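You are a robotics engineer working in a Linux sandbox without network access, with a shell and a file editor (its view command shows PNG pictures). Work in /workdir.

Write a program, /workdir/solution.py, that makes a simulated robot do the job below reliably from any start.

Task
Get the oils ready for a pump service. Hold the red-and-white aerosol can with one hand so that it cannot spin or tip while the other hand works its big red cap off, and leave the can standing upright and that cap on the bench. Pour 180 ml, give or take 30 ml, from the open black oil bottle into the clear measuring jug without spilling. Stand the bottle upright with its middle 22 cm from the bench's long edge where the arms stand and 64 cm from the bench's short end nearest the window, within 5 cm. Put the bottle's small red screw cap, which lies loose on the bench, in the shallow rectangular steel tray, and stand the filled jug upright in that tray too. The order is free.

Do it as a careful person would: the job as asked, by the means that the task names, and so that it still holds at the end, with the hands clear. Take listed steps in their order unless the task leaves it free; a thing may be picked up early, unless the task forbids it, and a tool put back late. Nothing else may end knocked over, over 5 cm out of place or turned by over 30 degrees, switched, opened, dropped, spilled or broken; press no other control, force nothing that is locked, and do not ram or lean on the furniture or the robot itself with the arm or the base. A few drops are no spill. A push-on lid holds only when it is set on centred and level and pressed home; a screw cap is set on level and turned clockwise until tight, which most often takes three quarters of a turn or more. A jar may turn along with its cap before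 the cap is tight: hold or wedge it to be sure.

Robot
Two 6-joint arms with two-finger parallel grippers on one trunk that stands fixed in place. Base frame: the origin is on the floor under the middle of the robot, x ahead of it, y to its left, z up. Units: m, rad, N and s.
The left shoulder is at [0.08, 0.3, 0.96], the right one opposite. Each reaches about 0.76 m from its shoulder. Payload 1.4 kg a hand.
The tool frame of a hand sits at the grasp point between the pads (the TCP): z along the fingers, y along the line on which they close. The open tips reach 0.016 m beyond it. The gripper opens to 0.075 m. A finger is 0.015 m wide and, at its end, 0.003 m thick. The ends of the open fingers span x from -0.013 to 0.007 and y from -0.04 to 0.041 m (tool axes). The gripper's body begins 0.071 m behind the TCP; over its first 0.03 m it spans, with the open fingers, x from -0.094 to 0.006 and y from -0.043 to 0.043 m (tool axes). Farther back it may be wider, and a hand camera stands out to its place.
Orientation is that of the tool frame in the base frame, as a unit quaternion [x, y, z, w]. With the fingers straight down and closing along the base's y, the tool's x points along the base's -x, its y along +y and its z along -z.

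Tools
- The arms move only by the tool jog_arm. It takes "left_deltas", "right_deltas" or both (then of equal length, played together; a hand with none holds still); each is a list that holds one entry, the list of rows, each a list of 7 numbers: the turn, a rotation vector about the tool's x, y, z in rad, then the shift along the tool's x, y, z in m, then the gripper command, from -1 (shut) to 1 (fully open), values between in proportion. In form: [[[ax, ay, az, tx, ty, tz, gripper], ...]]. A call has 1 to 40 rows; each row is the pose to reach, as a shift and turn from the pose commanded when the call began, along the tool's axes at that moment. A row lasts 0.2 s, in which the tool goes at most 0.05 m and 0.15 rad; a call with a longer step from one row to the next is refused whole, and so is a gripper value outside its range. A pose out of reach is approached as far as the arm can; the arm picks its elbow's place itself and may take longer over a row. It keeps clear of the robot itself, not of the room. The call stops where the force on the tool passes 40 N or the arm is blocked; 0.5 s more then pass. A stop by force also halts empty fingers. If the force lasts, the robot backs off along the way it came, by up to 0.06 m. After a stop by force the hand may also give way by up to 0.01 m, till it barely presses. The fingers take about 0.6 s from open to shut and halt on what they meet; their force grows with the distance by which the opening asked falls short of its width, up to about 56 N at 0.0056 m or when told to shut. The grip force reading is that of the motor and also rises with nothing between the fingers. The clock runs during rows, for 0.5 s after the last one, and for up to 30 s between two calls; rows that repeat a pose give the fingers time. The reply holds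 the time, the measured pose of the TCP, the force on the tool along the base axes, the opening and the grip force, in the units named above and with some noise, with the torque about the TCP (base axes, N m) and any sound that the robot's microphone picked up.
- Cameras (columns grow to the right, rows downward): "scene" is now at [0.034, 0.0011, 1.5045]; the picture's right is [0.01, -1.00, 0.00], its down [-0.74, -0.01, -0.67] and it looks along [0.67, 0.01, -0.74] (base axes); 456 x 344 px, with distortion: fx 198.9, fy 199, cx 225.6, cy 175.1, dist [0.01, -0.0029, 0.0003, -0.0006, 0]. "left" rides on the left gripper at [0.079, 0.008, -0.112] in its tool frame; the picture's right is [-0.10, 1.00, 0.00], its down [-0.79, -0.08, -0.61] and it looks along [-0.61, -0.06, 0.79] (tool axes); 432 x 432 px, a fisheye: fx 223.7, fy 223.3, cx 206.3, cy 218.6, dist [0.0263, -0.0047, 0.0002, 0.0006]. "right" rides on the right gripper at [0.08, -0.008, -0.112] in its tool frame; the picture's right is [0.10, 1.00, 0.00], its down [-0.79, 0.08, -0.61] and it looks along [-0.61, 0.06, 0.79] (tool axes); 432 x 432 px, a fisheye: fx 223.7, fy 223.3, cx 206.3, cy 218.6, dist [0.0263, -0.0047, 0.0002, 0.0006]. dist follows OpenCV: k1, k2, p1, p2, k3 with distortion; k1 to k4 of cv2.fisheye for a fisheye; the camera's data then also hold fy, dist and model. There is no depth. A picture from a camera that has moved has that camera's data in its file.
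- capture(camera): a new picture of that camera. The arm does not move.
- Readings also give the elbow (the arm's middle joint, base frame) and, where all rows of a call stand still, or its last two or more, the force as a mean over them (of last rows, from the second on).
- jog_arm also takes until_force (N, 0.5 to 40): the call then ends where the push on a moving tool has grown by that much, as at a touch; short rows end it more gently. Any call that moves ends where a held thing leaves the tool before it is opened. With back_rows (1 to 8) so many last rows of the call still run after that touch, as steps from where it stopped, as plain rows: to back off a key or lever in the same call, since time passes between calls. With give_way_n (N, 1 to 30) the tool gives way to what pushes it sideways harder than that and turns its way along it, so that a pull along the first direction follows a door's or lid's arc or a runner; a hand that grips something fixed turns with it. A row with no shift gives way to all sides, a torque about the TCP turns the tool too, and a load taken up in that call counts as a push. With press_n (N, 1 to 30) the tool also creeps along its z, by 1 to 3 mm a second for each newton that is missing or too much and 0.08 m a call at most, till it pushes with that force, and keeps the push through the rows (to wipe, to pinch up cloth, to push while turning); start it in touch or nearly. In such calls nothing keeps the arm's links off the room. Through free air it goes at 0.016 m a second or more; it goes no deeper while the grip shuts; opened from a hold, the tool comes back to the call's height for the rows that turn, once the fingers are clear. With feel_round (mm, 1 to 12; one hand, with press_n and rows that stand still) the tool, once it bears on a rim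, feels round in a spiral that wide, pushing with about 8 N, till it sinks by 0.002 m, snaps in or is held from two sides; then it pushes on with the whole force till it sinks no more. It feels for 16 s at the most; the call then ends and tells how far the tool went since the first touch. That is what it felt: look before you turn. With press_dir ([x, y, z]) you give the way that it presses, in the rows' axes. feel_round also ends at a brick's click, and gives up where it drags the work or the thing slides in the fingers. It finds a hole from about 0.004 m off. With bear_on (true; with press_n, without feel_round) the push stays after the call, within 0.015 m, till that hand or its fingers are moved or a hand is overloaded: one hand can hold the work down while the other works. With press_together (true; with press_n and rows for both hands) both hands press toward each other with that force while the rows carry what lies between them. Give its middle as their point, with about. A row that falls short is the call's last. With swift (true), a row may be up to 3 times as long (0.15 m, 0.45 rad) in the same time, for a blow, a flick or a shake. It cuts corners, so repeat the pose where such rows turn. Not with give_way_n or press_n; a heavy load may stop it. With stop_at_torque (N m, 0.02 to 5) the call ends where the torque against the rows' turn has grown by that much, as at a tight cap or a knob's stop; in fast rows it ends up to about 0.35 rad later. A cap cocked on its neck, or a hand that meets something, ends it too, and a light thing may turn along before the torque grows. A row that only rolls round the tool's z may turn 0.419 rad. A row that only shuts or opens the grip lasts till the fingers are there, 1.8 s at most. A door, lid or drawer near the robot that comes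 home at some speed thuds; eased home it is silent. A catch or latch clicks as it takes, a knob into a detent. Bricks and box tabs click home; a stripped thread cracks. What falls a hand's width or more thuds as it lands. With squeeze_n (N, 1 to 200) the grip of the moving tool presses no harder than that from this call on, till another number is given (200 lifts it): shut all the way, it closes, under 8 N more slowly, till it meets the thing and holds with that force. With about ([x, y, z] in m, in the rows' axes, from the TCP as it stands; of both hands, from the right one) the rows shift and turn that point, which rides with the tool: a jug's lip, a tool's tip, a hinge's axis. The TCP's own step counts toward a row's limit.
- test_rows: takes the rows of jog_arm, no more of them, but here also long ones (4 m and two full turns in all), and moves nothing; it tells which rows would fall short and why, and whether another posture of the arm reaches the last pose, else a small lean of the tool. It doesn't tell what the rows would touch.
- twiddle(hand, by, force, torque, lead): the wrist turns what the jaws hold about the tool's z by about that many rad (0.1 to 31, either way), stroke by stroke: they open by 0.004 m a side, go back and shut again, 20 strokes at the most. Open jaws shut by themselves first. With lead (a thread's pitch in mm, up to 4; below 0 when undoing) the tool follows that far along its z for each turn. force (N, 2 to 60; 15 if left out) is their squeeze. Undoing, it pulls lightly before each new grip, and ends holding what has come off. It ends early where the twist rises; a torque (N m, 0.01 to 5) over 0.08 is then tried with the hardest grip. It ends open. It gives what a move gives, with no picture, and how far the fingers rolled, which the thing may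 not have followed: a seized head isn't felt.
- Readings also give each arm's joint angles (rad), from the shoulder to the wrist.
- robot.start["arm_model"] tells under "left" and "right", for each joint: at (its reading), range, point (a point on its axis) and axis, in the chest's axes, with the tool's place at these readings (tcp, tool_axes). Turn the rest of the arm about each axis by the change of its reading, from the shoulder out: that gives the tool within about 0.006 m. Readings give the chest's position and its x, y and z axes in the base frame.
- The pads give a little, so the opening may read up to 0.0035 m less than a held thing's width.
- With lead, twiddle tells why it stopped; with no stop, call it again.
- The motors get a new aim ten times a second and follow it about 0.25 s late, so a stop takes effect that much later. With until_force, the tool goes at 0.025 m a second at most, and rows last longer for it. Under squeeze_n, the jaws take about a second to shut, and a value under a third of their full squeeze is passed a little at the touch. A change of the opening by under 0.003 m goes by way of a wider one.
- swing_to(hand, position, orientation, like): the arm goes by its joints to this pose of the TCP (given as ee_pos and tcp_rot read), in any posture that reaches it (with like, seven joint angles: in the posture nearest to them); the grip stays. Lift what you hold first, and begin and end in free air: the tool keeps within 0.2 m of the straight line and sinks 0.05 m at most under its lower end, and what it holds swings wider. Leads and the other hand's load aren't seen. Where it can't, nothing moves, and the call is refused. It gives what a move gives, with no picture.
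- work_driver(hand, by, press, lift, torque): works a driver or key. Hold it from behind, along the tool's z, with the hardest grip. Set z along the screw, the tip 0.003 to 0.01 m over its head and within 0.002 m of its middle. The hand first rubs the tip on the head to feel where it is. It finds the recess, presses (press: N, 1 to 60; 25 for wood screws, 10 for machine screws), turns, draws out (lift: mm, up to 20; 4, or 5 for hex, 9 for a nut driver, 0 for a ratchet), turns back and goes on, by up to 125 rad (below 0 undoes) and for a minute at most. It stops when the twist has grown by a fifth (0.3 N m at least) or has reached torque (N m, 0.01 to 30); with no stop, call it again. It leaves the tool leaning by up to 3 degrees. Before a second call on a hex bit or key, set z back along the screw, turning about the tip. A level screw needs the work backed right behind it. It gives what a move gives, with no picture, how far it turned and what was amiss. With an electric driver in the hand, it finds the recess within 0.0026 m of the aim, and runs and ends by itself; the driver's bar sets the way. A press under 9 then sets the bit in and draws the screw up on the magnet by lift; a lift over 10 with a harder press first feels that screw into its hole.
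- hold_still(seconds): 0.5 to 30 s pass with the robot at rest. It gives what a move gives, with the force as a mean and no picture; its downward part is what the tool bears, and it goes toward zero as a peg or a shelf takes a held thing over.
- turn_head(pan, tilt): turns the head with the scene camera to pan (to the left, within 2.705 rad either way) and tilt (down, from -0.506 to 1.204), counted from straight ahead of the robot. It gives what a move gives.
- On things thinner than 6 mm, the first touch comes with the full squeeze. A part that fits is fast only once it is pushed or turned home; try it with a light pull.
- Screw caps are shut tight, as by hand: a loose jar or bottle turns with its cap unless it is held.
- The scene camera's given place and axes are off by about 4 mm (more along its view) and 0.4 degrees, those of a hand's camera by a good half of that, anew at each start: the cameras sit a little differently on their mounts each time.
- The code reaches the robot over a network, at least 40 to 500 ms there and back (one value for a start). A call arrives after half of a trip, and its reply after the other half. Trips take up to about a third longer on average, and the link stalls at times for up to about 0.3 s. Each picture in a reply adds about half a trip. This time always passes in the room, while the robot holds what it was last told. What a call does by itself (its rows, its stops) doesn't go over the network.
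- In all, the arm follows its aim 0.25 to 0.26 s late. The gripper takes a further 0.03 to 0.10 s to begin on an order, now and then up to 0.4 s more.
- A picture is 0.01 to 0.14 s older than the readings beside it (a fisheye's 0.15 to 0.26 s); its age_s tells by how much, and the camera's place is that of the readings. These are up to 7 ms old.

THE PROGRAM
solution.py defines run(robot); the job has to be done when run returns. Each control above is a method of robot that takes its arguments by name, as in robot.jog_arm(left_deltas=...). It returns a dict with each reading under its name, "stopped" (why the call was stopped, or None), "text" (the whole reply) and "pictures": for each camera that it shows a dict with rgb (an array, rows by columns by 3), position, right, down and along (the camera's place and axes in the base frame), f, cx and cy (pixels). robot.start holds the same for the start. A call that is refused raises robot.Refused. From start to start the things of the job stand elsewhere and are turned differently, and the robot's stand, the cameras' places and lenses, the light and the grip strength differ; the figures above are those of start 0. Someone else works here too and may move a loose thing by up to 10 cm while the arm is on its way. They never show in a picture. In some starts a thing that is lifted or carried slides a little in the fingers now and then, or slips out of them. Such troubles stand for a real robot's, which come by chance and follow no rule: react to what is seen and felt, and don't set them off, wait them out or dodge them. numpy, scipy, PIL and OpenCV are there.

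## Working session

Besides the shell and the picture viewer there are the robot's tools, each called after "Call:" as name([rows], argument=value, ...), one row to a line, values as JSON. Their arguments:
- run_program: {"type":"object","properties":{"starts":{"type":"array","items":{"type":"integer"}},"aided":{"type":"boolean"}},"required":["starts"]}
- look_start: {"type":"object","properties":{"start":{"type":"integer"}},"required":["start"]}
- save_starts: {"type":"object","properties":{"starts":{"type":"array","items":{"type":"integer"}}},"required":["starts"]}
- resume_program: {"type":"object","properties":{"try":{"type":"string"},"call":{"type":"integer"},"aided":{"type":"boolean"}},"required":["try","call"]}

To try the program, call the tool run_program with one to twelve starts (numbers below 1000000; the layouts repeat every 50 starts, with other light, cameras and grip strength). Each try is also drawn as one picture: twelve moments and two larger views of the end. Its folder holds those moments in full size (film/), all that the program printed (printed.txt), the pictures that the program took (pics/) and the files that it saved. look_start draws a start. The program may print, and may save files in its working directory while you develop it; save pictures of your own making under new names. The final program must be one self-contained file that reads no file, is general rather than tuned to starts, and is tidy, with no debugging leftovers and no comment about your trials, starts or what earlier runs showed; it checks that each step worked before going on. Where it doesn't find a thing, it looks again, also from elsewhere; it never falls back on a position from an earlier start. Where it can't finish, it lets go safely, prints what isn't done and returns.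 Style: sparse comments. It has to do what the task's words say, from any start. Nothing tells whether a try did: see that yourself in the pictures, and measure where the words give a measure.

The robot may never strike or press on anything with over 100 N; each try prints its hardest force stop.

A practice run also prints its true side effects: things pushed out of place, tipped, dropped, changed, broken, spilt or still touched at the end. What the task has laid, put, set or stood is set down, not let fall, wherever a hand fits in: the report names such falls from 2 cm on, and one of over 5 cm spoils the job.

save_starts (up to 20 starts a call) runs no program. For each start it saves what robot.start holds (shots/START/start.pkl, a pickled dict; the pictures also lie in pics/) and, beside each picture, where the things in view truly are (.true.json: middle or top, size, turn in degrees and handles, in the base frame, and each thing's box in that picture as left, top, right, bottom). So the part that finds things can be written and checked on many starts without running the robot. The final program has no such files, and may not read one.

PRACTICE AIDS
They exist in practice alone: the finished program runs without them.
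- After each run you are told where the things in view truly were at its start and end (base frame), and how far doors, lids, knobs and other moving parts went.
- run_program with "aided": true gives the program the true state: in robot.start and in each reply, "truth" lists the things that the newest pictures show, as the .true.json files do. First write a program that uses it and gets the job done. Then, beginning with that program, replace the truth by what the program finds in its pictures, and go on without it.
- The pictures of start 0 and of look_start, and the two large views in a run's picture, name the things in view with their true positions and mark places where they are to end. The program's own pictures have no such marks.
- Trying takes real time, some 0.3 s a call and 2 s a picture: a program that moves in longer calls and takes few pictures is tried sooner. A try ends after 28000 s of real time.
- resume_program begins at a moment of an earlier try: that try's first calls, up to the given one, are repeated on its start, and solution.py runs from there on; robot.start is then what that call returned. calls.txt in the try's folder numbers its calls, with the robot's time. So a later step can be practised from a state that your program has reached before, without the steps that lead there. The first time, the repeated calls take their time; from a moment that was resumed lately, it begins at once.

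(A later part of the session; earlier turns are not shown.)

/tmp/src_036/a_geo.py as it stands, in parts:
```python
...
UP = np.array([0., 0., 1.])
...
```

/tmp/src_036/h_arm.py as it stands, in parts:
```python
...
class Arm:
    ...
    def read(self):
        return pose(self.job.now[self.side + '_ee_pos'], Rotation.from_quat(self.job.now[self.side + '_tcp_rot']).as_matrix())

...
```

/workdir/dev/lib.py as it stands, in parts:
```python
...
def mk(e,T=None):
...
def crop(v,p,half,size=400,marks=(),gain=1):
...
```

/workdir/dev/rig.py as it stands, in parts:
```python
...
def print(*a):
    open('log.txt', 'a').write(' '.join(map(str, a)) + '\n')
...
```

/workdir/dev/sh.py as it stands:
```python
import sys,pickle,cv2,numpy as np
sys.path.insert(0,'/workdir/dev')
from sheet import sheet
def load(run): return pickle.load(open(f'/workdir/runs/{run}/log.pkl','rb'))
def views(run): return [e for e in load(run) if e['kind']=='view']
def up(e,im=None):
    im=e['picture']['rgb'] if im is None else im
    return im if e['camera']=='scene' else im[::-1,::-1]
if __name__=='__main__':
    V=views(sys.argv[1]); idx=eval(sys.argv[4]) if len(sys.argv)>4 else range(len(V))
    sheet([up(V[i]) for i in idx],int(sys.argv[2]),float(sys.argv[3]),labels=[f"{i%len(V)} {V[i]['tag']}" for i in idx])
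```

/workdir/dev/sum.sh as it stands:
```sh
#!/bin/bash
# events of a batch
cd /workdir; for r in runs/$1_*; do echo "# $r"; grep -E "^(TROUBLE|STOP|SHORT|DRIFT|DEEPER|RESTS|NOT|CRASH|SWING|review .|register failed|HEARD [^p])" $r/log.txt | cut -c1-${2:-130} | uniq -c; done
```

Call:
run_program(starts=[53,54,56,57,58,60,64,65,71,73,86,89], aided=true)

```text
start 53: the program ran to its end; ended at 624 s after 396 calls; force stops 0; side effects: none; picture: runs/036_start53/film.png
truly, at the start (base frame, m): penetrating oil can middle [0.48, -0.274, 0.861], turned -121.0 degrees; motor oil bottle middle [0.507, -0.13, 0.891], turned -120.0 degrees; measuring jug middle [0.52, 0.065, 0.852], turned -90.0 degrees; front strip of the bench top [0.465, -0.09, 0.78], turned -90.0 degrees; lid middle [0.45, -0.03, 0.791], turned -90.0 degrees; steel parts tray middle [0.428, 0.279, 0.791], turned -143.0 degrees; steel parts tray top [0.428, 0.279, 0.782], turned -143.0 degrees; lid middle [0.48, -0.274, 0.933], turned -121.0 degrees; short T-spanner middle [0.694, 0.46, 0.786], turned 18.0 degrees; 24 mm spanner middle [0.63, -0.422, 0.787], turned -88.0 degrees; clutch rotor middle [0.575, 0.625, 0.84], turned to -0.0 degrees (shut 0.0, open 360.0); stripped engine middle [0.601, 0.647, 0.844], turned -90.0 degrees; primer bulb middle [0.545, 0.688, 0.873], slid to -0.0 (shut 0.0, open 0.006); loose clutch middle [0.796, 0.271, 0.785], turned -90.0 degrees
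truly, at the end (base frame, m): penetrating oil can middle [0.482, -0.277, 0.861], turned -121.0 degrees; motor oil bottle middle [0.555, -0.178, 0.891], turned 152.0 degrees; measuring jug middle [0.456, 0.305, 0.854], turned 35.0 degrees; front strip of the bench top [0.465, -0.09, 0.78], turned -90.0 degrees; lid middle [0.373, 0.241, 0.792], turned -61.0 degrees; steel parts tray middle [0.428, 0.279, 0.791], turned -143.0 degrees; steel parts tray top [0.428, 0.279, 0.782], turned -143.0 degrees; primer bulb middle [0.545, 0.688, 0.873], slid to -0.0 (shut 0.0, open 0.006)
truly, parts that move: clutch rotor turns from 0 (shut) to 360 (open) degrees: -0 at the start, -0 to -0 on the way, -0 at the end; primer bulb slides from 0 (shut) to 6 (open) mm: -0 at the start, -0 to -0 on the way, -0 at the end; clutch drum turns from 0 (shut) to 360 (open) degrees: 0 at the start, 0 to 0 on the way, 0 at the end
The jug holds about 182 ml.

start 54: the program ran to its end; ended at 717 s after 438 calls; force stops 0; side effects: none; picture: runs/036_start54/film.png
truly, at the start (base frame, m): penetrating oil can middle [0.583, -0.255, 0.861], turned 109.0 degrees; motor oil bottle middle [0.599, -0.114, 0.891], turned 0.0 degrees; measuring jug middle [0.504, 0.027, 0.852], turned 5.0 degrees; front strip of the bench top [0.515, -0.14, 0.78], turned -90.0 degrees; lid middle [0.5, -0.08, 0.791], turned -90.0 degrees; steel parts tray middle [0.474, 0.222, 0.791], turned -170.0 degrees; steel parts tray top [0.474, 0.222, 0.782], turned -170.0 degrees; lid middle [0.583, -0.255, 0.933], turned 109.0 degrees; 24 mm spanner middle [0.68, -0.472, 0.787], turned -88.0 degrees; clutch rotor middle [0.625, 0.575, 0.84], turned to -0.0 degrees (shut 0.0, open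 360.0); short T-spanner middle [0.744, 0.41, 0.786], turned 18.0 degrees; primer bulb middle [0.595, 0.638, 0.873], slid to -0.0 (shut 0.0, open 0.006); stripped engine middle [0.651, 0.597, 0.844], turned -90.0 degrees; choke lever middle [0.637, 0.671, 0.893], turned to 0.0 degrees (shut 0.0, open 60.0)
truly, at the end (base frame, m): penetrating oil can middle [0.568, -0.28, 0.861], turned 109.0 degrees; motor oil bottle middle [0.619, -0.207, 0.891], turned -31.0 degrees; measuring jug middle [0.467, 0.228, 0.854], turned 43.0 degrees; front strip of the bench top [0.515, -0.14, 0.78], turned -90.0 degrees; lid middle [0.527, 0.23, 0.792], turned -52.0 degrees; steel parts tray middle [0.474, 0.222, 0.791], turned -170.0 degrees; steel parts tray top [0.474, 0.222, 0.782], turned -170.0 degrees
truly, parts that move: clutch rotor turns from 0 (shut) to 360 (open) degrees: -0 at the start, -0 to -0 on the way, -0 at the end; primer bulb slides from 0 (shut) to 6 (open) mm: -0 at the start, -0 to -0 on the way, -0 at the end; choke lever turns from 0 (shut) to 60 (open) degrees: 0 at the start, 0 to 0 on the way, 0 at the end; clutch drum turns from 0 (shut) to 360 (open) degrees: 0 at the start, 0 to 0 on the way, 0 at the end
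The jug holds about 188 ml.

start 56: the program ran to its end; ended at 633 s after 421 calls; force stops 0; side effects: none; picture: runs/036_start56/film.png
truly, at the start (base frame, m): penetrating oil can middle [0.418, -0.169, 0.861], turned -169.0 degrees; motor oil bottle middle [0.668, -0.159, 0.891], turned 16.0 degrees; measuring jug middle [0.491, 0.11, 0.852], turned 21.0 degrees; front strip of the bench top [0.515, -0.09, 0.78], turned -90.0 degrees; lid middle [0.5, -0.03, 0.791], turned -90.0 degrees; steel parts tray middle [0.486, 0.305, 0.791], turned 7.0 degrees; steel parts tray top [0.486, 0.305, 0.782], turned 7.0 degrees; lid middle [0.418, -0.169, 0.933], turned -169.0 degrees; 24 mm spanner middle [0.68, -0.422, 0.787], turned -88.0 degrees; short T-spanner middle [0.744, 0.46, 0.786], turned 18.0 degrees; clutch rotor middle [0.625, 0.625, 0.84], turned to -0.0 degrees (shut 0.0, open 360.0); stripped engine middle [0.651, 0.647, 0.844], turned -90.0 degrees; primer bulb middle [0.595, 0.688, 0.873], slid to -0.0 (shut 0.0, open 0.006)
truly, at the end (base frame, m): penetrating oil can middle [0.424, -0.173, 0.861], turned -172.0 degrees; motor oil bottle middle [0.606, -0.194, 0.891], turned 45.0 degrees; measuring jug middle [0.52, 0.308, 0.854], turned 13.0 degrees; front strip of the bench top [0.515, -0.09, 0.78], turned -90.0 degrees; lid middle [0.429, 0.294, 0.792], turned -90.0 degrees; steel parts tray middle [0.486, 0.305, 0.791], turned 7.0 degrees; steel parts tray top [0.486, 0.305, 0.782], turned 7.0 degrees
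truly, parts that move: clutch rotor turns from 0 (shut) to 360 (open) degrees: -0 at the start, -0 to -0 on the way, -0 at the end; primer bulb slides from 0 (shut) to 6 (open) mm: -0 at the start, -0 to -0 on the way, -0 at the end; clutch drum turns from 0 (shut) to 360 (open) degrees: 0 at the start, 0 to 0 on the way, 0 at the end; clutch rotor turns from 0 (shut) to 360 (open) degrees: -0 at the start, -0 to -0 on the way, -0 at the end; clutch rotor turns from 0 (shut) to 360 (open) degrees: 0 at the start, 0 to 0 on the way, 0 at the end; choke lever turns from 0 (shut) to 60 (open) degrees: 0 at the start, 0 to 0 on the way, 0 at the end
The jug holds about 177 ml.

start 57: the program ran to its end; ended at 788 s after 388 calls; force stops 0; side effects: none; picture: runs/036_start57/film.png
truly, at the start (base frame, m): penetrating oil can middle [0.425, -0.192, 0.861], turned -115.0 degrees; motor oil bottle middle [0.596, -0.131, 0.891], turned 177.0 degrees; measuring jug middle [0.536, 0.056, 0.852], turned 98.0 degrees; front strip of the bench top [0.465, -0.14, 0.78], turned -90.0 degrees; lid middle [0.45, -0.08, 0.791], turned -90.0 degrees; steel parts tray middle [0.456, 0.278, 0.791], turned 114.0 degrees; steel parts tray top [0.456, 0.278, 0.782], turned 114.0 degrees; lid middle [0.425, -0.192, 0.933], turned -115.0 degrees; 24 mm spanner middle [0.63, -0.472, 0.787], turned -88.0 degrees; short T-spanner middle [0.694, 0.41, 0.786], turned 18.0 degrees; clutch rotor middle [0.575, 0.575, 0.84], turned to -0.0 degrees (shut 0.0, open 360.0); stripped engine middle [0.601, 0.597, 0.844], turned -90.0 degrees; primer bulb middle [0.545, 0.638, 0.873], slid to -0.0 (shut 0.0, open 0.006); choke lever middle [0.587, 0.671, 0.893],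 turned to 0.0 degrees (shut 0.0, open 60.0); loose clutch middle [0.796, 0.221, 0.785], turned -90.0 degrees
truly, at the end (base frame, m): penetrating oil can middle [0.424, -0.193, 0.861], turned -116.0 degrees; motor oil bottle middle [0.552, -0.238, 0.891], turned -127.0 degrees; measuring jug middle [0.457, 0.269, 0.854], turned 135.0 degrees; front strip of the bench top [0.465, -0.14, 0.78], turned -90.0 degrees; lid middle [0.429, 0.335, 0.792], turned -82.0 degrees; steel parts tray middle [0.456, 0.278, 0.791], turned 114.0 degrees; steel parts tray top [0.456, 0.278, 0.782], turned 114.0 degrees; primer bulb middle [0.545, 0.638, 0.873], slid to -0.0 (shut 0.0, open 0.006); choke lever middle [0.587, 0.671, 0.893], turned to 0.0 degrees (shut 0.0, open 60.0); clutch rotor middle [0.575, 0.575, 0.84], turned to -0.0 degrees (shut 0.0, open 360.0)
truly, parts that move: clutch rotor turns from 0 (shut) to 360 (open) degrees: -0 at the start, -0 to -0 on the way, -0 at the end; primer bulb slides from 0 (shut) to 6 (open) mm: -0 at the start, -0 to -0 on the way, -0 at the end; choke lever turns from 0 (shut) to 60 (open) degrees: 0 at the start, 0 to 0 on the way, 0 at the end; clutch drum turns from 0 (shut) to 360 (open) degrees: 0 at the start, 0 to 0 on the way, 0 at the end; clutch rotor turns from 0 (shut) to 360 (open) degrees: -0 at the start, -0 to -0 on the way, -0 at the end; clutch rotor turns from 0 (shut) to 360 (open) degrees: 0 at the start, 0 to 0 on the way, 0 at the end
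The jug holds about 182 ml.

start 58: the program ran to its end; ended at 640 s after 397 calls; force stops 0; side effects: none; picture: runs/036_start58/film.png
truly, at the start (base frame, m): penetrating oil can middle [0.435, -0.209, 0.861], turned 46.0 degrees; motor oil bottle middle [0.575, -0.173, 0.891], turned -131.0 degrees; measuring jug middle [0.52, 0.015, 0.852], turned -90.0 degrees; front strip of the bench top [0.465, -0.14, 0.78], turned -90.0 degrees; lid middle [0.45, -0.08, 0.791], turned -90.0 degrees; steel parts tray middle [0.457, 0.228, 0.791], turned 13.0 degrees; steel parts tray top [0.457, 0.228, 0.782], turned 13.0 degrees; lid middle [0.435, -0.209, 0.933], turned 46.0 degrees; short T-spanner middle [0.694, 0.41, 0.786], turned 18.0 degrees; clutch rotor middle [0.575, 0.575, 0.84], turned to -0.0 degrees (shut 0.0, open 360.0); stripped engine middle [0.601, 0.597, 0.844], turned -90.0 degrees; primer bulb middle [0.545, 0.638, 0.873], slid to -0.0 (shut 0.0, open 0.006); 24 mm spanner middle [0.63, -0.472, 0.787], turned -88.0 degrees; choke lever middle [0.587, 0.671, 0.893], turned to 0.0 degrees (shut 0.0, open 60.0); loose clutch middle [0.796, 0.221, 0.785], turned -90.0 degrees
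truly, at the end (base frame, m): penetrating oil can middle [0.435, -0.21, 0.861], turned 45.0 degrees; motor oil bottle middle [0.57, -0.233, 0.891], turned -113.0 degrees; measuring jug middle [0.502, 0.233, 0.854], turned 7.0 degrees; front strip of the bench top [0.465, -0.14, 0.78], turned -90.0 degrees; lid middle [0.396, 0.213, 0.792], turned -86.0 degrees; steel parts tray middle [0.457, 0.228, 0.791], turned 13.0 degrees; steel parts tray top [0.457, 0.228, 0.782], turned 13.0 degrees; primer bulb middle [0.545, 0.638, 0.873], slid to -0.0 (shut 0.0, open 0.006); choke lever middle [0.587, 0.671, 0.893], turned to 0.0 degrees (shut 0.0, open 60.0)
truly, parts that move: clutch rotor turns from 0 (shut) to 360 (open) degrees: -0 at the start, -0 to -0 on the way, -0 at the end; primer bulb slides from 0 (shut) to 6 (open) mm: -0 at the start, -0 to -0 on the way, -0 at the end; choke lever turns from 0 (shut) to 60 (open) degrees: 0 at the start, 0 to 0 on the way, 0 at the end; clutch drum turns from 0 (shut) to 360 (open) degrees: 0 at the start, 0 to 0 on the way, 0 at the end
The jug holds about 184 ml.

start 60: the program ran to its end; ended at 706 s after 408 calls; force stops 0; side effects: none; picture: runs/036_start60/film.png
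truly, at the start (base frame, m): penetrating oil can middle [0.506, -0.21, 0.861], turned -101.0 degrees; motor oil bottle middle [0.619, -0.15, 0.891], turned -57.0 degrees; measuring jug middle [0.557, 0.076, 0.852], turned 94.0 degrees; front strip of the bench top [0.465, -0.09, 0.78], turned -90.0 degrees; lid middle [0.45, -0.03, 0.791], turned -90.0 degrees; steel parts tray middle [0.526, 0.278, 0.791], turned 180.0 degrees; steel parts tray top [0.526, 0.278, 0.782], turned 180.0 degrees; lid middle [0.506, -0.21, 0.933], turned -101.0 degrees; short T-spanner middle [0.694, 0.46, 0.786], turned 18.0 degrees; 24 mm spanner middle [0.63, -0.422, 0.787], turned -88.0 degrees; clutch rotor middle [0.575, 0.625, 0.84], turned to -0.0 degrees (shut 0.0, open 360.0); stripped engine middle [0.601, 0.647, 0.844], turned -90.0 degrees; loose clutch middle [0.796, 0.271, 0.785], turned -90.0 degrees; primer bulb middle [0.545, 0.688, 0.873], slid to -0.0 (shut 0.0, open 0.006)
truly, at the end (base frame, m): penetrating oil can middle [0.471, -0.225, 0.861], turned -102.0 degrees; motor oil bottle middle [0.565, -0.179, 0.891], turned -46.0 degrees; measuring jug middle [0.498, 0.287, 0.854], turned 115.0 degrees; front strip of the bench top [0.465, -0.09, 0.78], turned -90.0 degrees; lid middle [0.579, 0.277, 0.792], turned -120.0 degrees; steel parts tray middle [0.526, 0.278, 0.791], turned 180.0 degrees; primer bulb middle [0.545, 0.688, 0.873], slid to -0.0 (shut 0.0, open 0.006)
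truly, parts that move: clutch rotor turns from 0 (shut) to 360 (open) degrees: -0 at the start, -0 to -0 on the way, 0 at the end; primer bulb slides from 0 (shut) to 6 (open) mm: -0 at the start, -0 to -0 on the way, -0 at the end; clutch drum turns from 0 (shut) to 360 (open) degrees: 0 at the start, 0 to 0 on the way, 0 at the end; choke lever turns from 0 (shut) to 60 (open) degrees: 0 at the start, 0 to 0 on the way, 0 at the end; clutch rotor turns from 0 (shut) to 360 (open) degrees: -0 at the start, -0 to -0 on the way, -0 at the end; clutch rotor turns from 0 (shut) to 360 (open) degrees: 0 at the start, 0 to 0 on the way, 0 at the end
The jug holds about 180 ml.

start 64: the program ran to its end; ended at 691 s after 365 calls; force stops 0; side effects: none; picture: runs/036_start64/film.png
truly, at the start (base frame, m): penetrating oil can middle [0.401, -0.24, 0.861], turned -20.0 degrees; motor oil bottle middle [0.599, 0.003, 0.891], turned 58.0 degrees; measuring jug middle [0.422, 0.153, 0.852], turned 28.0 degrees; front strip of the bench top [0.465, -0.04, 0.78], turned -90.0 degrees; lid middle [0.45, 0.02, 0.791], turned -90.0 degrees; steel parts tray middle [0.587, 0.339, 0.791], turned 5.0 degrees; steel parts tray top [0.587, 0.339, 0.782], turned 5.0 degrees; lid middle [0.401, -0.24, 0.933], turned -20.0 degrees; 24 mm spanner middle [0.63, -0.372, 0.787], turned -88.0 degrees; short T-spanner middle [0.694, 0.51, 0.786], turned 18.0 degrees; green screwdriver middle [0.905, -0.314, 0.941], turned -58.0 degrees; loose clutch middle [0.796, 0.321, 0.785], turned -90.0 degrees; clutch rotor middle [0.575, 0.675, 0.84], turned to -0.0 degrees (shut 0.0, open 360.0); long T-spanner middle [0.852, -0.014, 0.796], turned 16.0 degrees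; 4.5 mm T-handle hex key middle [0.816, -0.032, 0.785], turned -80.0 degrees; small screwdriver middle [0.745, 0.049, 0.786], turned 162.0 degrees
truly, at the end (base frame, m): penetrating oil can middle [0.403, -0.236, 0.861], turned -19.0 degrees; motor oil bottle middle [0.563, -0.131, 0.891], turned -32.0 degrees; measuring jug middle [0.622, 0.35, 0.854], turned 8.0 degrees; front strip of the bench top [0.465, -0.04, 0.78], turned -90.0 degrees; lid middle [0.523, 0.334, 0.792], turned -97.0 degrees; steel parts tray middle [0.587, 0.339, 0.791], turned 5.0 degrees; steel parts tray top [0.587, 0.339, 0.782], turned 5.0 degrees
truly, parts that move: clutch rotor turns from 0 (shut) to 360 (open) degrees: -0 at the start, -0 to -0 on the way, -0 at the end; primer bulb slides from 0 (shut) to 6 (open) mm: -0 at the start, -0 to -0 on the way, -0 at the end; clutch drum turns from 0 (shut) to 360 (open) degrees: 0 at the start, 0 to 0 on the way, 0 at the end; clutch rotor turns from 0 (shut) to 360 (open) degrees: -0 at the start, -0 to -0 on the way, -0 at the end; clutch rotor turns from 0 (shut) to 360 (open) degrees: 0 at the start, 0 to 0 on the way, 0 at the end
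The jug holds about 184 ml.

start 65: the program ran to its end; ended at 750 s after 429 calls; force stops 0; side effects: none; picture: runs/036_start65/film.png
truly, at the start (base frame, m): penetrating oil can middle [0.413, -0.198, 0.861], turned 113.0 degrees; motor oil bottle middle [0.584, -0.075, 0.891], turned -53.0 degrees; measuring jug middle [0.576, 0.108, 0.852], turned 118.0 degrees; front strip of the bench top [0.465, -0.04, 0.78], turned -90.0 degrees; lid middle [0.45, 0.02, 0.791], turned -90.0 degrees; steel parts tray middle [0.422, 0.355, 0.791], turned 49.0 degrees; steel parts tray top [0.422, 0.355, 0.782], turned 49.0 degrees; lid middle [0.413, -0.198, 0.933], turned 113.0 degrees; 24 mm spanner middle [0.63, -0.372, 0.787], turned -88.0 degrees; short T-spanner middle [0.694, 0.51, 0.786], turned 18.0 degrees; loose clutch middle [0.796, 0.321, 0.785], turned -90.0 degrees; clutch rotor middle [0.575, 0.675, 0.84], turned to -0.0 degrees (shut 0.0, open 360.0); stripped engine middle [0.601, 0.697, 0.844], turned -90.0 degrees
truly, at the end (base frame, m): penetrating oil can middle [0.412, -0.201, 0.861], turned 115.0 degrees; motor oil bottle middle [0.559, -0.134, 0.891], turned -29.0 degrees; measuring jug middle [0.397, 0.324, 0.854], turned -139.0 degrees; front strip of the bench top [0.465, -0.04, 0.78], turned -90.0 degrees; lid middle [0.463, 0.4, 0.792], turned -37.0 degrees; steel parts tray middle [0.422, 0.355, 0.791], turned 49.0 degrees; steel parts tray top [0.422, 0.355, 0.782], turned 49.0 degrees; primer bulb middle [0.545, 0.738, 0.873], slid to -0.0 (shut 0.0, open 0.006)
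truly, parts that move: clutch rotor turns from 0 (shut) to 360 (open) degrees: -0 at the start, -0 to -0 on the way, -0 at the end; primer bulb slides from 0 (shut) to 6 (open) mm: -0 at the start, -0 to -0 on the way, -0 at the end; clutch rotor turns from 0 (shut) to 360 (open) degrees: -0 at the start, -0 to -0 on the way, -0 at the end; clutch drum turns from 0 (shut) to 360 (open) degrees: 0 at the start, 0 to 0 on the way, 0 at the end; choke lever turns from 0 (shut) to 60 (open) degrees: 0 at the start, 0 to 0 on the way, 0 at the end; clutch rotor turns from 0 (shut) to 360 (open) degrees: 0 at the start, 0 to 0 on the way, 0 at the end
Not seen standing in its place at the end: the small cap.
The jug holds about 180 ml.

start 71: the program ran to its end; ended at 673 s after 393 calls; force stops 0; side effects: none; picture: runs/036_start71/film.png
truly, at the start (base frame, m): penetrating oil can middle [0.413, -0.131, 0.861], turned -147.0 degrees; motor oil bottle middle [0.588, -0.103, 0.891], turned 94.0 degrees; measuring jug middle [0.488, 0.075, 0.852], turned -175.0 degrees; front strip of the bench top [0.415, -0.09, 0.78], turned -90.0 degrees; lid middle [0.4, -0.03, 0.791], turned -90.0 degrees; steel parts tray middle [0.405, 0.269, 0.791], turned -31.0 degrees; steel parts tray top [0.405, 0.269, 0.782], turned -31.0 degrees; lid middle [0.413, -0.131, 0.933], turned -147.0 degrees; 24 mm spanner middle [0.58, -0.422, 0.787], turned -88.0 degrees; short T-spanner middle [0.644, 0.46, 0.786], turned 18.0 degrees; clutch rotor middle [0.525, 0.625, 0.84], turned to -0.0 degrees (shut 0.0, open 360.0); loose clutch middle [0.746, 0.271, 0.785], turned -90.0 degrees; stripped engine middle [0.551, 0.647, 0.844], turned -90.0 degrees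; primer bulb middle [0.495, 0.688, 0.873], slid to -0.0 (shut 0.0, open 0.006); clutch drum middle [0.793, 0.414, 0.825], turned to 0.0 degrees (shut 0.0, open 360.0); long T-spanner middle [0.802, -0.064, 0.796], turned 16.0 degrees
truly, at the end (base frame, m): penetrating oil can middle [0.411, -0.132, 0.861], turned -147.0 degrees; motor oil bottle middle [0.526, -0.19, 0.891], turned 53.0 degrees; measuring jug middle [0.426, 0.267, 0.854], turned 119.0 degrees; front strip of the bench top [0.415, -0.09, 0.78], turned -90.0 degrees; lid middle [0.351, 0.3, 0.792], turned -89.0 degrees; steel parts tray middle [0.405, 0.269, 0.791], turned -31.0 degrees; steel parts tray top [0.405, 0.269, 0.782], turned -31.0 degrees; primer bulb middle [0.495, 0.688, 0.873], slid to -0.0 (shut 0.0, open 0.006); choke lever middle [0.537, 0.721, 0.893], turned to 0.0 degrees (shut 0.0, open 60.0); clutch rotor middle [0.525, 0.625, 0.84], turned to -0.0 degrees (shut 0.0, open 360.0); stripped engine middle [0.551, 0.647, 0.844], turned -90.0 degrees
truly, parts that move: clutch rotor turns from 0 (shut) to 360 (open) degrees: -0 at the start, -0 to -0 on the way, -0 at the end; primer bulb slides from 0 (shut) to 6 (open) mm: -0 at the start, -0 to -0 on the way, -0 at the end; clutch drum turns from 0 (shut) to 360 (open) degrees: 0 at the start, 0 to 0 on the way, 0 at the end; choke lever turns from 0 (shut) to 60 (open) degrees: 0 at the start, 0 to 0 on the way, 0 at the end
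The jug holds about 184 ml.

start 73: the program ran to its end; ended at 718 s after 386 calls; force stops 0; side effects: none; picture: runs/036_start73/film.png
truly, at the start (base frame, m): penetrating oil can middle [0.586, -0.247, 0.861], turned -87.0 degrees; motor oil bottle middle [0.391, -0.176, 0.891], turned -49.0 degrees; measuring jug middle [0.593, 0.066, 0.852], turned 11.0 degrees; front strip of the bench top [0.465, -0.14, 0.78], turned -90.0 degrees; lid middle [0.45, -0.08, 0.791], turned -90.0 degrees; steel parts tray middle [0.444, 0.273, 0.791], turned -33.0 degrees; steel parts tray top [0.444, 0.273, 0.782], turned -33.0 degrees; lid middle [0.586, -0.247, 0.933], turned -87.0 degrees; 24 mm spanner middle [0.63, -0.472, 0.787], turned -88.0 degrees; short T-spanner middle [0.694, 0.41, 0.786], turned 18.0 degrees; clutch rotor middle [0.575, 0.575, 0.84], turned to -0.0 degrees (shut 0.0, open 360.0); stripped engine middle [0.601, 0.597, 0.844], turned -90.0 degrees; primer bulb middle [0.545, 0.638, 0.873], slid to -0.0 (shut 0.0, open 0.006); choke lever middle [0.587, 0.671, 0.893], turned to 0.0 degrees (shut 0.0, open 60.0); loose clutch middle [0.796, 0.221, 0.785], turned -90.0 degrees
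truly, at the end (base frame, m): penetrating oil can middle [0.61, -0.263, 0.861], turned -86.0 degrees; motor oil bottle middle [0.546, -0.215, 0.891], turned 36.0 degrees; measuring jug middle [0.476, 0.263, 0.854], turned -21.0 degrees; front strip of the bench top [0.465, -0.14, 0.78], turned -90.0 degrees; lid middle [0.393, 0.306, 0.792], turned -82.0 degrees; steel parts tray middle [0.444, 0.273, 0.791], turned -33.0 degrees; steel parts tray top [0.444, 0.273, 0.782], turned -33.0 degrees; primer bulb middle [0.545, 0.638, 0.873], slid to -0.0 (shut 0.0, open 0.006)
truly, parts that move: clutch rotor turns from 0 (shut) to 360 (open) degrees: -0 at the start, -0 to -0 on the way, -0 at the end; primer bulb slides from 0 (shut) to 6 (open) mm: -0 at the start, -0 to -0 on the way, -0 at the end; choke lever turns from 0 (shut) to 60 (open) degrees: 0 at the start, 0 to 0 on the way, 0 at the end; clutch drum turns from 0 (shut) to 360 (open) degrees: 0 at the start, 0 to 0 on the way, 0 at the end; clutch rotor turns from 0 (shut) to 360 (open) degrees: -0 at the start, -0 to -0 on the way, -0 at the end; clutch rotor turns from 0 (shut) to 360 (open) degrees: 0 at the start, 0 to 0 on the way, 0 at the end
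The jug holds about 182 ml.

start 86: the program ran to its end; ended at 745 s after 429 calls; force stops 0; side effects: none; picture: runs/036_start86/film.png
truly, at the start (base frame, m): penetrating oil can middle [0.525, -0.289, 0.861], turned 76.0 degrees; motor oil bottle middle [0.589, -0.121, 0.891], turned 179.0 degrees; measuring jug middle [0.661, 0.078, 0.852], turned -89.0 degrees; front strip of the bench top [0.565, -0.09, 0.78], turned -90.0 degrees; lid middle [0.55, -0.03, 0.791], turned -90.0 degrees; steel parts tray middle [0.53, 0.349, 0.791], turned -56.0 degrees; steel parts tray top [0.53, 0.349, 0.782], turned -56.0 degrees; lid middle [0.525, -0.289, 0.933], turned 76.0 degrees; clutch rotor middle [0.675, 0.625, 0.84], turned to -0.0 degrees (shut 0.0, open 360.0); short T-spanner middle [0.794, 0.46, 0.786], turned 18.0 degrees
truly, at the end (base frame, m): penetrating oil can middle [0.519, -0.291, 0.861], turned 70.0 degrees; motor oil bottle middle [0.657, -0.173, 0.891], turned 153.0 degrees; measuring jug middle [0.547, 0.32, 0.854], turned -73.0 degrees; front strip of the bench top [0.565, -0.09, 0.78], turned -90.0 degrees; lid middle [0.501, 0.399, 0.792], turned -68.0 degrees; steel parts tray middle [0.53, 0.349, 0.791], turned -56.0 degrees; steel parts tray top [0.53, 0.349, 0.782], turned -56.0 degrees
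truly, parts that move: clutch rotor turns from 0 (shut) to 360 (open) degrees: -0 at the start, -0 to -0 on the way, -0 at the end; primer bulb slides from 0 (shut) to 6 (open) mm: -0 at the start, -0 to -0 on the way, -0 at the end; choke lever turns from 0 (shut) to 60 (open) degrees: 0 at the start, 0 to 0 on the way, 0 at the end; clutch drum turns from 0 (shut) to 360 (open) degrees: 0 at the start, 0 to 0 on the way, 0 at the end
The jug holds about 186 ml.

start 89: the program ran to its end; ended at 679 s after 330 calls; force stops 0; side effects: none; picture: runs/036_start89/film.png
truly, at the start (base frame, m): penetrating oil can middle [0.395, -0.15, 0.861], turned 79.0 degrees; motor oil bottle middle [0.525, -0.132, 0.891], turned 81.0 degrees; measuring jug middle [0.527, 0.072, 0.852], turned -174.0 degrees; front strip of the bench top [0.465, -0.09, 0.78], turned -90.0 degrees; lid middle [0.45, -0.03, 0.791], turned -90.0 degrees; steel parts tray middle [0.445, 0.305, 0.791], turned -126.0 degrees; steel parts tray top [0.445, 0.305, 0.782], turned -126.0 degrees; lid middle [0.395, -0.15, 0.933], turned 79.0 degrees; 24 mm spanner middle [0.63, -0.422, 0.787], turned -88.0 degrees; clutch rotor middle [0.575, 0.625, 0.84], turned to -0.0 degrees (shut 0.0, open 360.0); stripped engine middle [0.601, 0.647, 0.844], turned -90.0 degrees; loose clutch middle [0.796, 0.271, 0.785], turned -90.0 degrees; primer bulb middle [0.545, 0.688, 0.873], slid to -0.0 (shut 0.0, open 0.006)
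truly, at the end (base frame, m): penetrating oil can middle [0.391, -0.152, 0.861], turned 79.0 degrees; motor oil bottle middle [0.558, -0.181, 0.891], turned 45.0 degrees; measuring jug middle [0.458, 0.306, 0.854], turned -94.0 degrees; front strip of the bench top [0.465, -0.09, 0.78], turned -90.0 degrees; lid middle [0.407, 0.253, 0.792], turned -26.0 degrees; steel parts tray middle [0.445, 0.305, 0.791], turned -126.0 degrees; steel parts tray top [0.445, 0.305, 0.782], turned -126.0 degrees
truly, parts that move: clutch rotor turns from 0 (shut) to 360 (open) degrees: -0 at the start, -0 to -0 on the way, -0 at the end; primer bulb slides from 0 (shut) to 6 (open) mm: -0 at the start, -0 to -0 on the way, -0 at the end; choke lever turns from 0 (shut) to 60 (open) degrees: 0 at the start, 0 to 0 on the way, 0 at the end; clutch drum turns from 0 (shut) to 360 (open) degrees: 0 at the start, 0 to 0 on the way, 0 at the end
The jug holds about 177 ml.
```

```bash
cd /workdir; export OMP_NUM_THREADS=1 OPENBLAS_NUM_THREADS=1; dev/sum.sh 036 110 | grep -v 'yet (att\|register failed' | tr '\n' '|' | sed 's/|# /\n# /g; s/  */ /g'; echo; cat > /tmp/t.py <<'EOF'
exec(open('/workdir/dev/lib.py').read())
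ims=[]
for r in sorted(glob.glob('/workdir/runs/036_*')):
    V=views(r.split('/')[-1]); t=V[-1]['truth']; print(r[-2:],'big cap',np.round(1e3*(t['big cap'][:3]-[t['edge'],0,0])),'tilt',t['big cap'][4],end=' | ')
    e=[e for e in V if e['tag']=='gauge.watch'][-1]; v=mk(e); at=e['things']['jug'][1]
    if len(ims)<4: ims.append(crop(v,at+.05*UP,.075,300))
cv2.imwrite('/workdir/v/a.png',np.hstack(ims)[...,::-1])
EOF
python /tmp/t.py; grep -v '   ~' runs/036_start65/log.txt | tail -28 | grep -E 'small cap|overlook|far' | cut -c1-130
```

```text
# runs/036_start53
# runs/036_start54| 1 DEEPER| 1 TROUBLE no room to take the small cap (attempt stow_cap stow pick)
# runs/036_start56
# runs/036_start57
# runs/036_start58| 1 SHORT out of reach, approached as far as the arm can: row 1 (row 1: the arm can't take that pose from this pos
# runs/036_start60
# runs/036_start64
# runs/036_start65| 1 DEEPER| 1 review small cap:missing
# runs/036_start71
# runs/036_start73
# runs/036_start86| 1 review jug:missing| 1 DEEPER| 1 STOP stopped (right hand): the held thing left the tool; the commanded pose is now the measured one clock: 293| 1 TROUBLE the right arm was stopped: stopped (right hand): the held thing left the tool; the commanded pose is n| 2 review bottle:missing| 1 DEEPER
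# runs/036_start89|
53 big cap [ 47.  16. 803.] tilt 0.0 | 54 big cap [237. 129. 803.] tilt 0.0 | 56 big cap [237. 210. 803.] tilt 0.0 | 57 big cap [ 59.  42. 803.] tilt 0.0 | 58 big cap [267. 137. 803.] tilt 0.0 | 60 big cap [ 55.  54. 803.] tilt 0.0 | 64 big cap [ 238. -334.  803.] tilt 0.0 | 65 big cap [ 55. 124. 803.] tilt 0.0 | 71 big cap [267. 194. 803.] tilt 0.0 | 73 big cap [ 55.  51. 803.] tilt 0.0 | 86 big cap [ 61.  96. 803.] tilt 0.0 | 89 big cap [255. 232. 803.] tilt 0.0 | overlook 0 0.27 0.8
overlook -0.6 0.32 0.8
   small cap 0.51/1.00<-3 4 1> shift [-1.5 -1.6 0.0] trust 1
overlook 0 0.27 0.8
   far 0.10/1.00<23 28 1>
   small cap 0.10/1.00<-5 -1 1> shift [-2.0 -4.7 0.0] trust 0.5
   far 0.33/0.97<1 6 1 11d>
review small cap:missing
```

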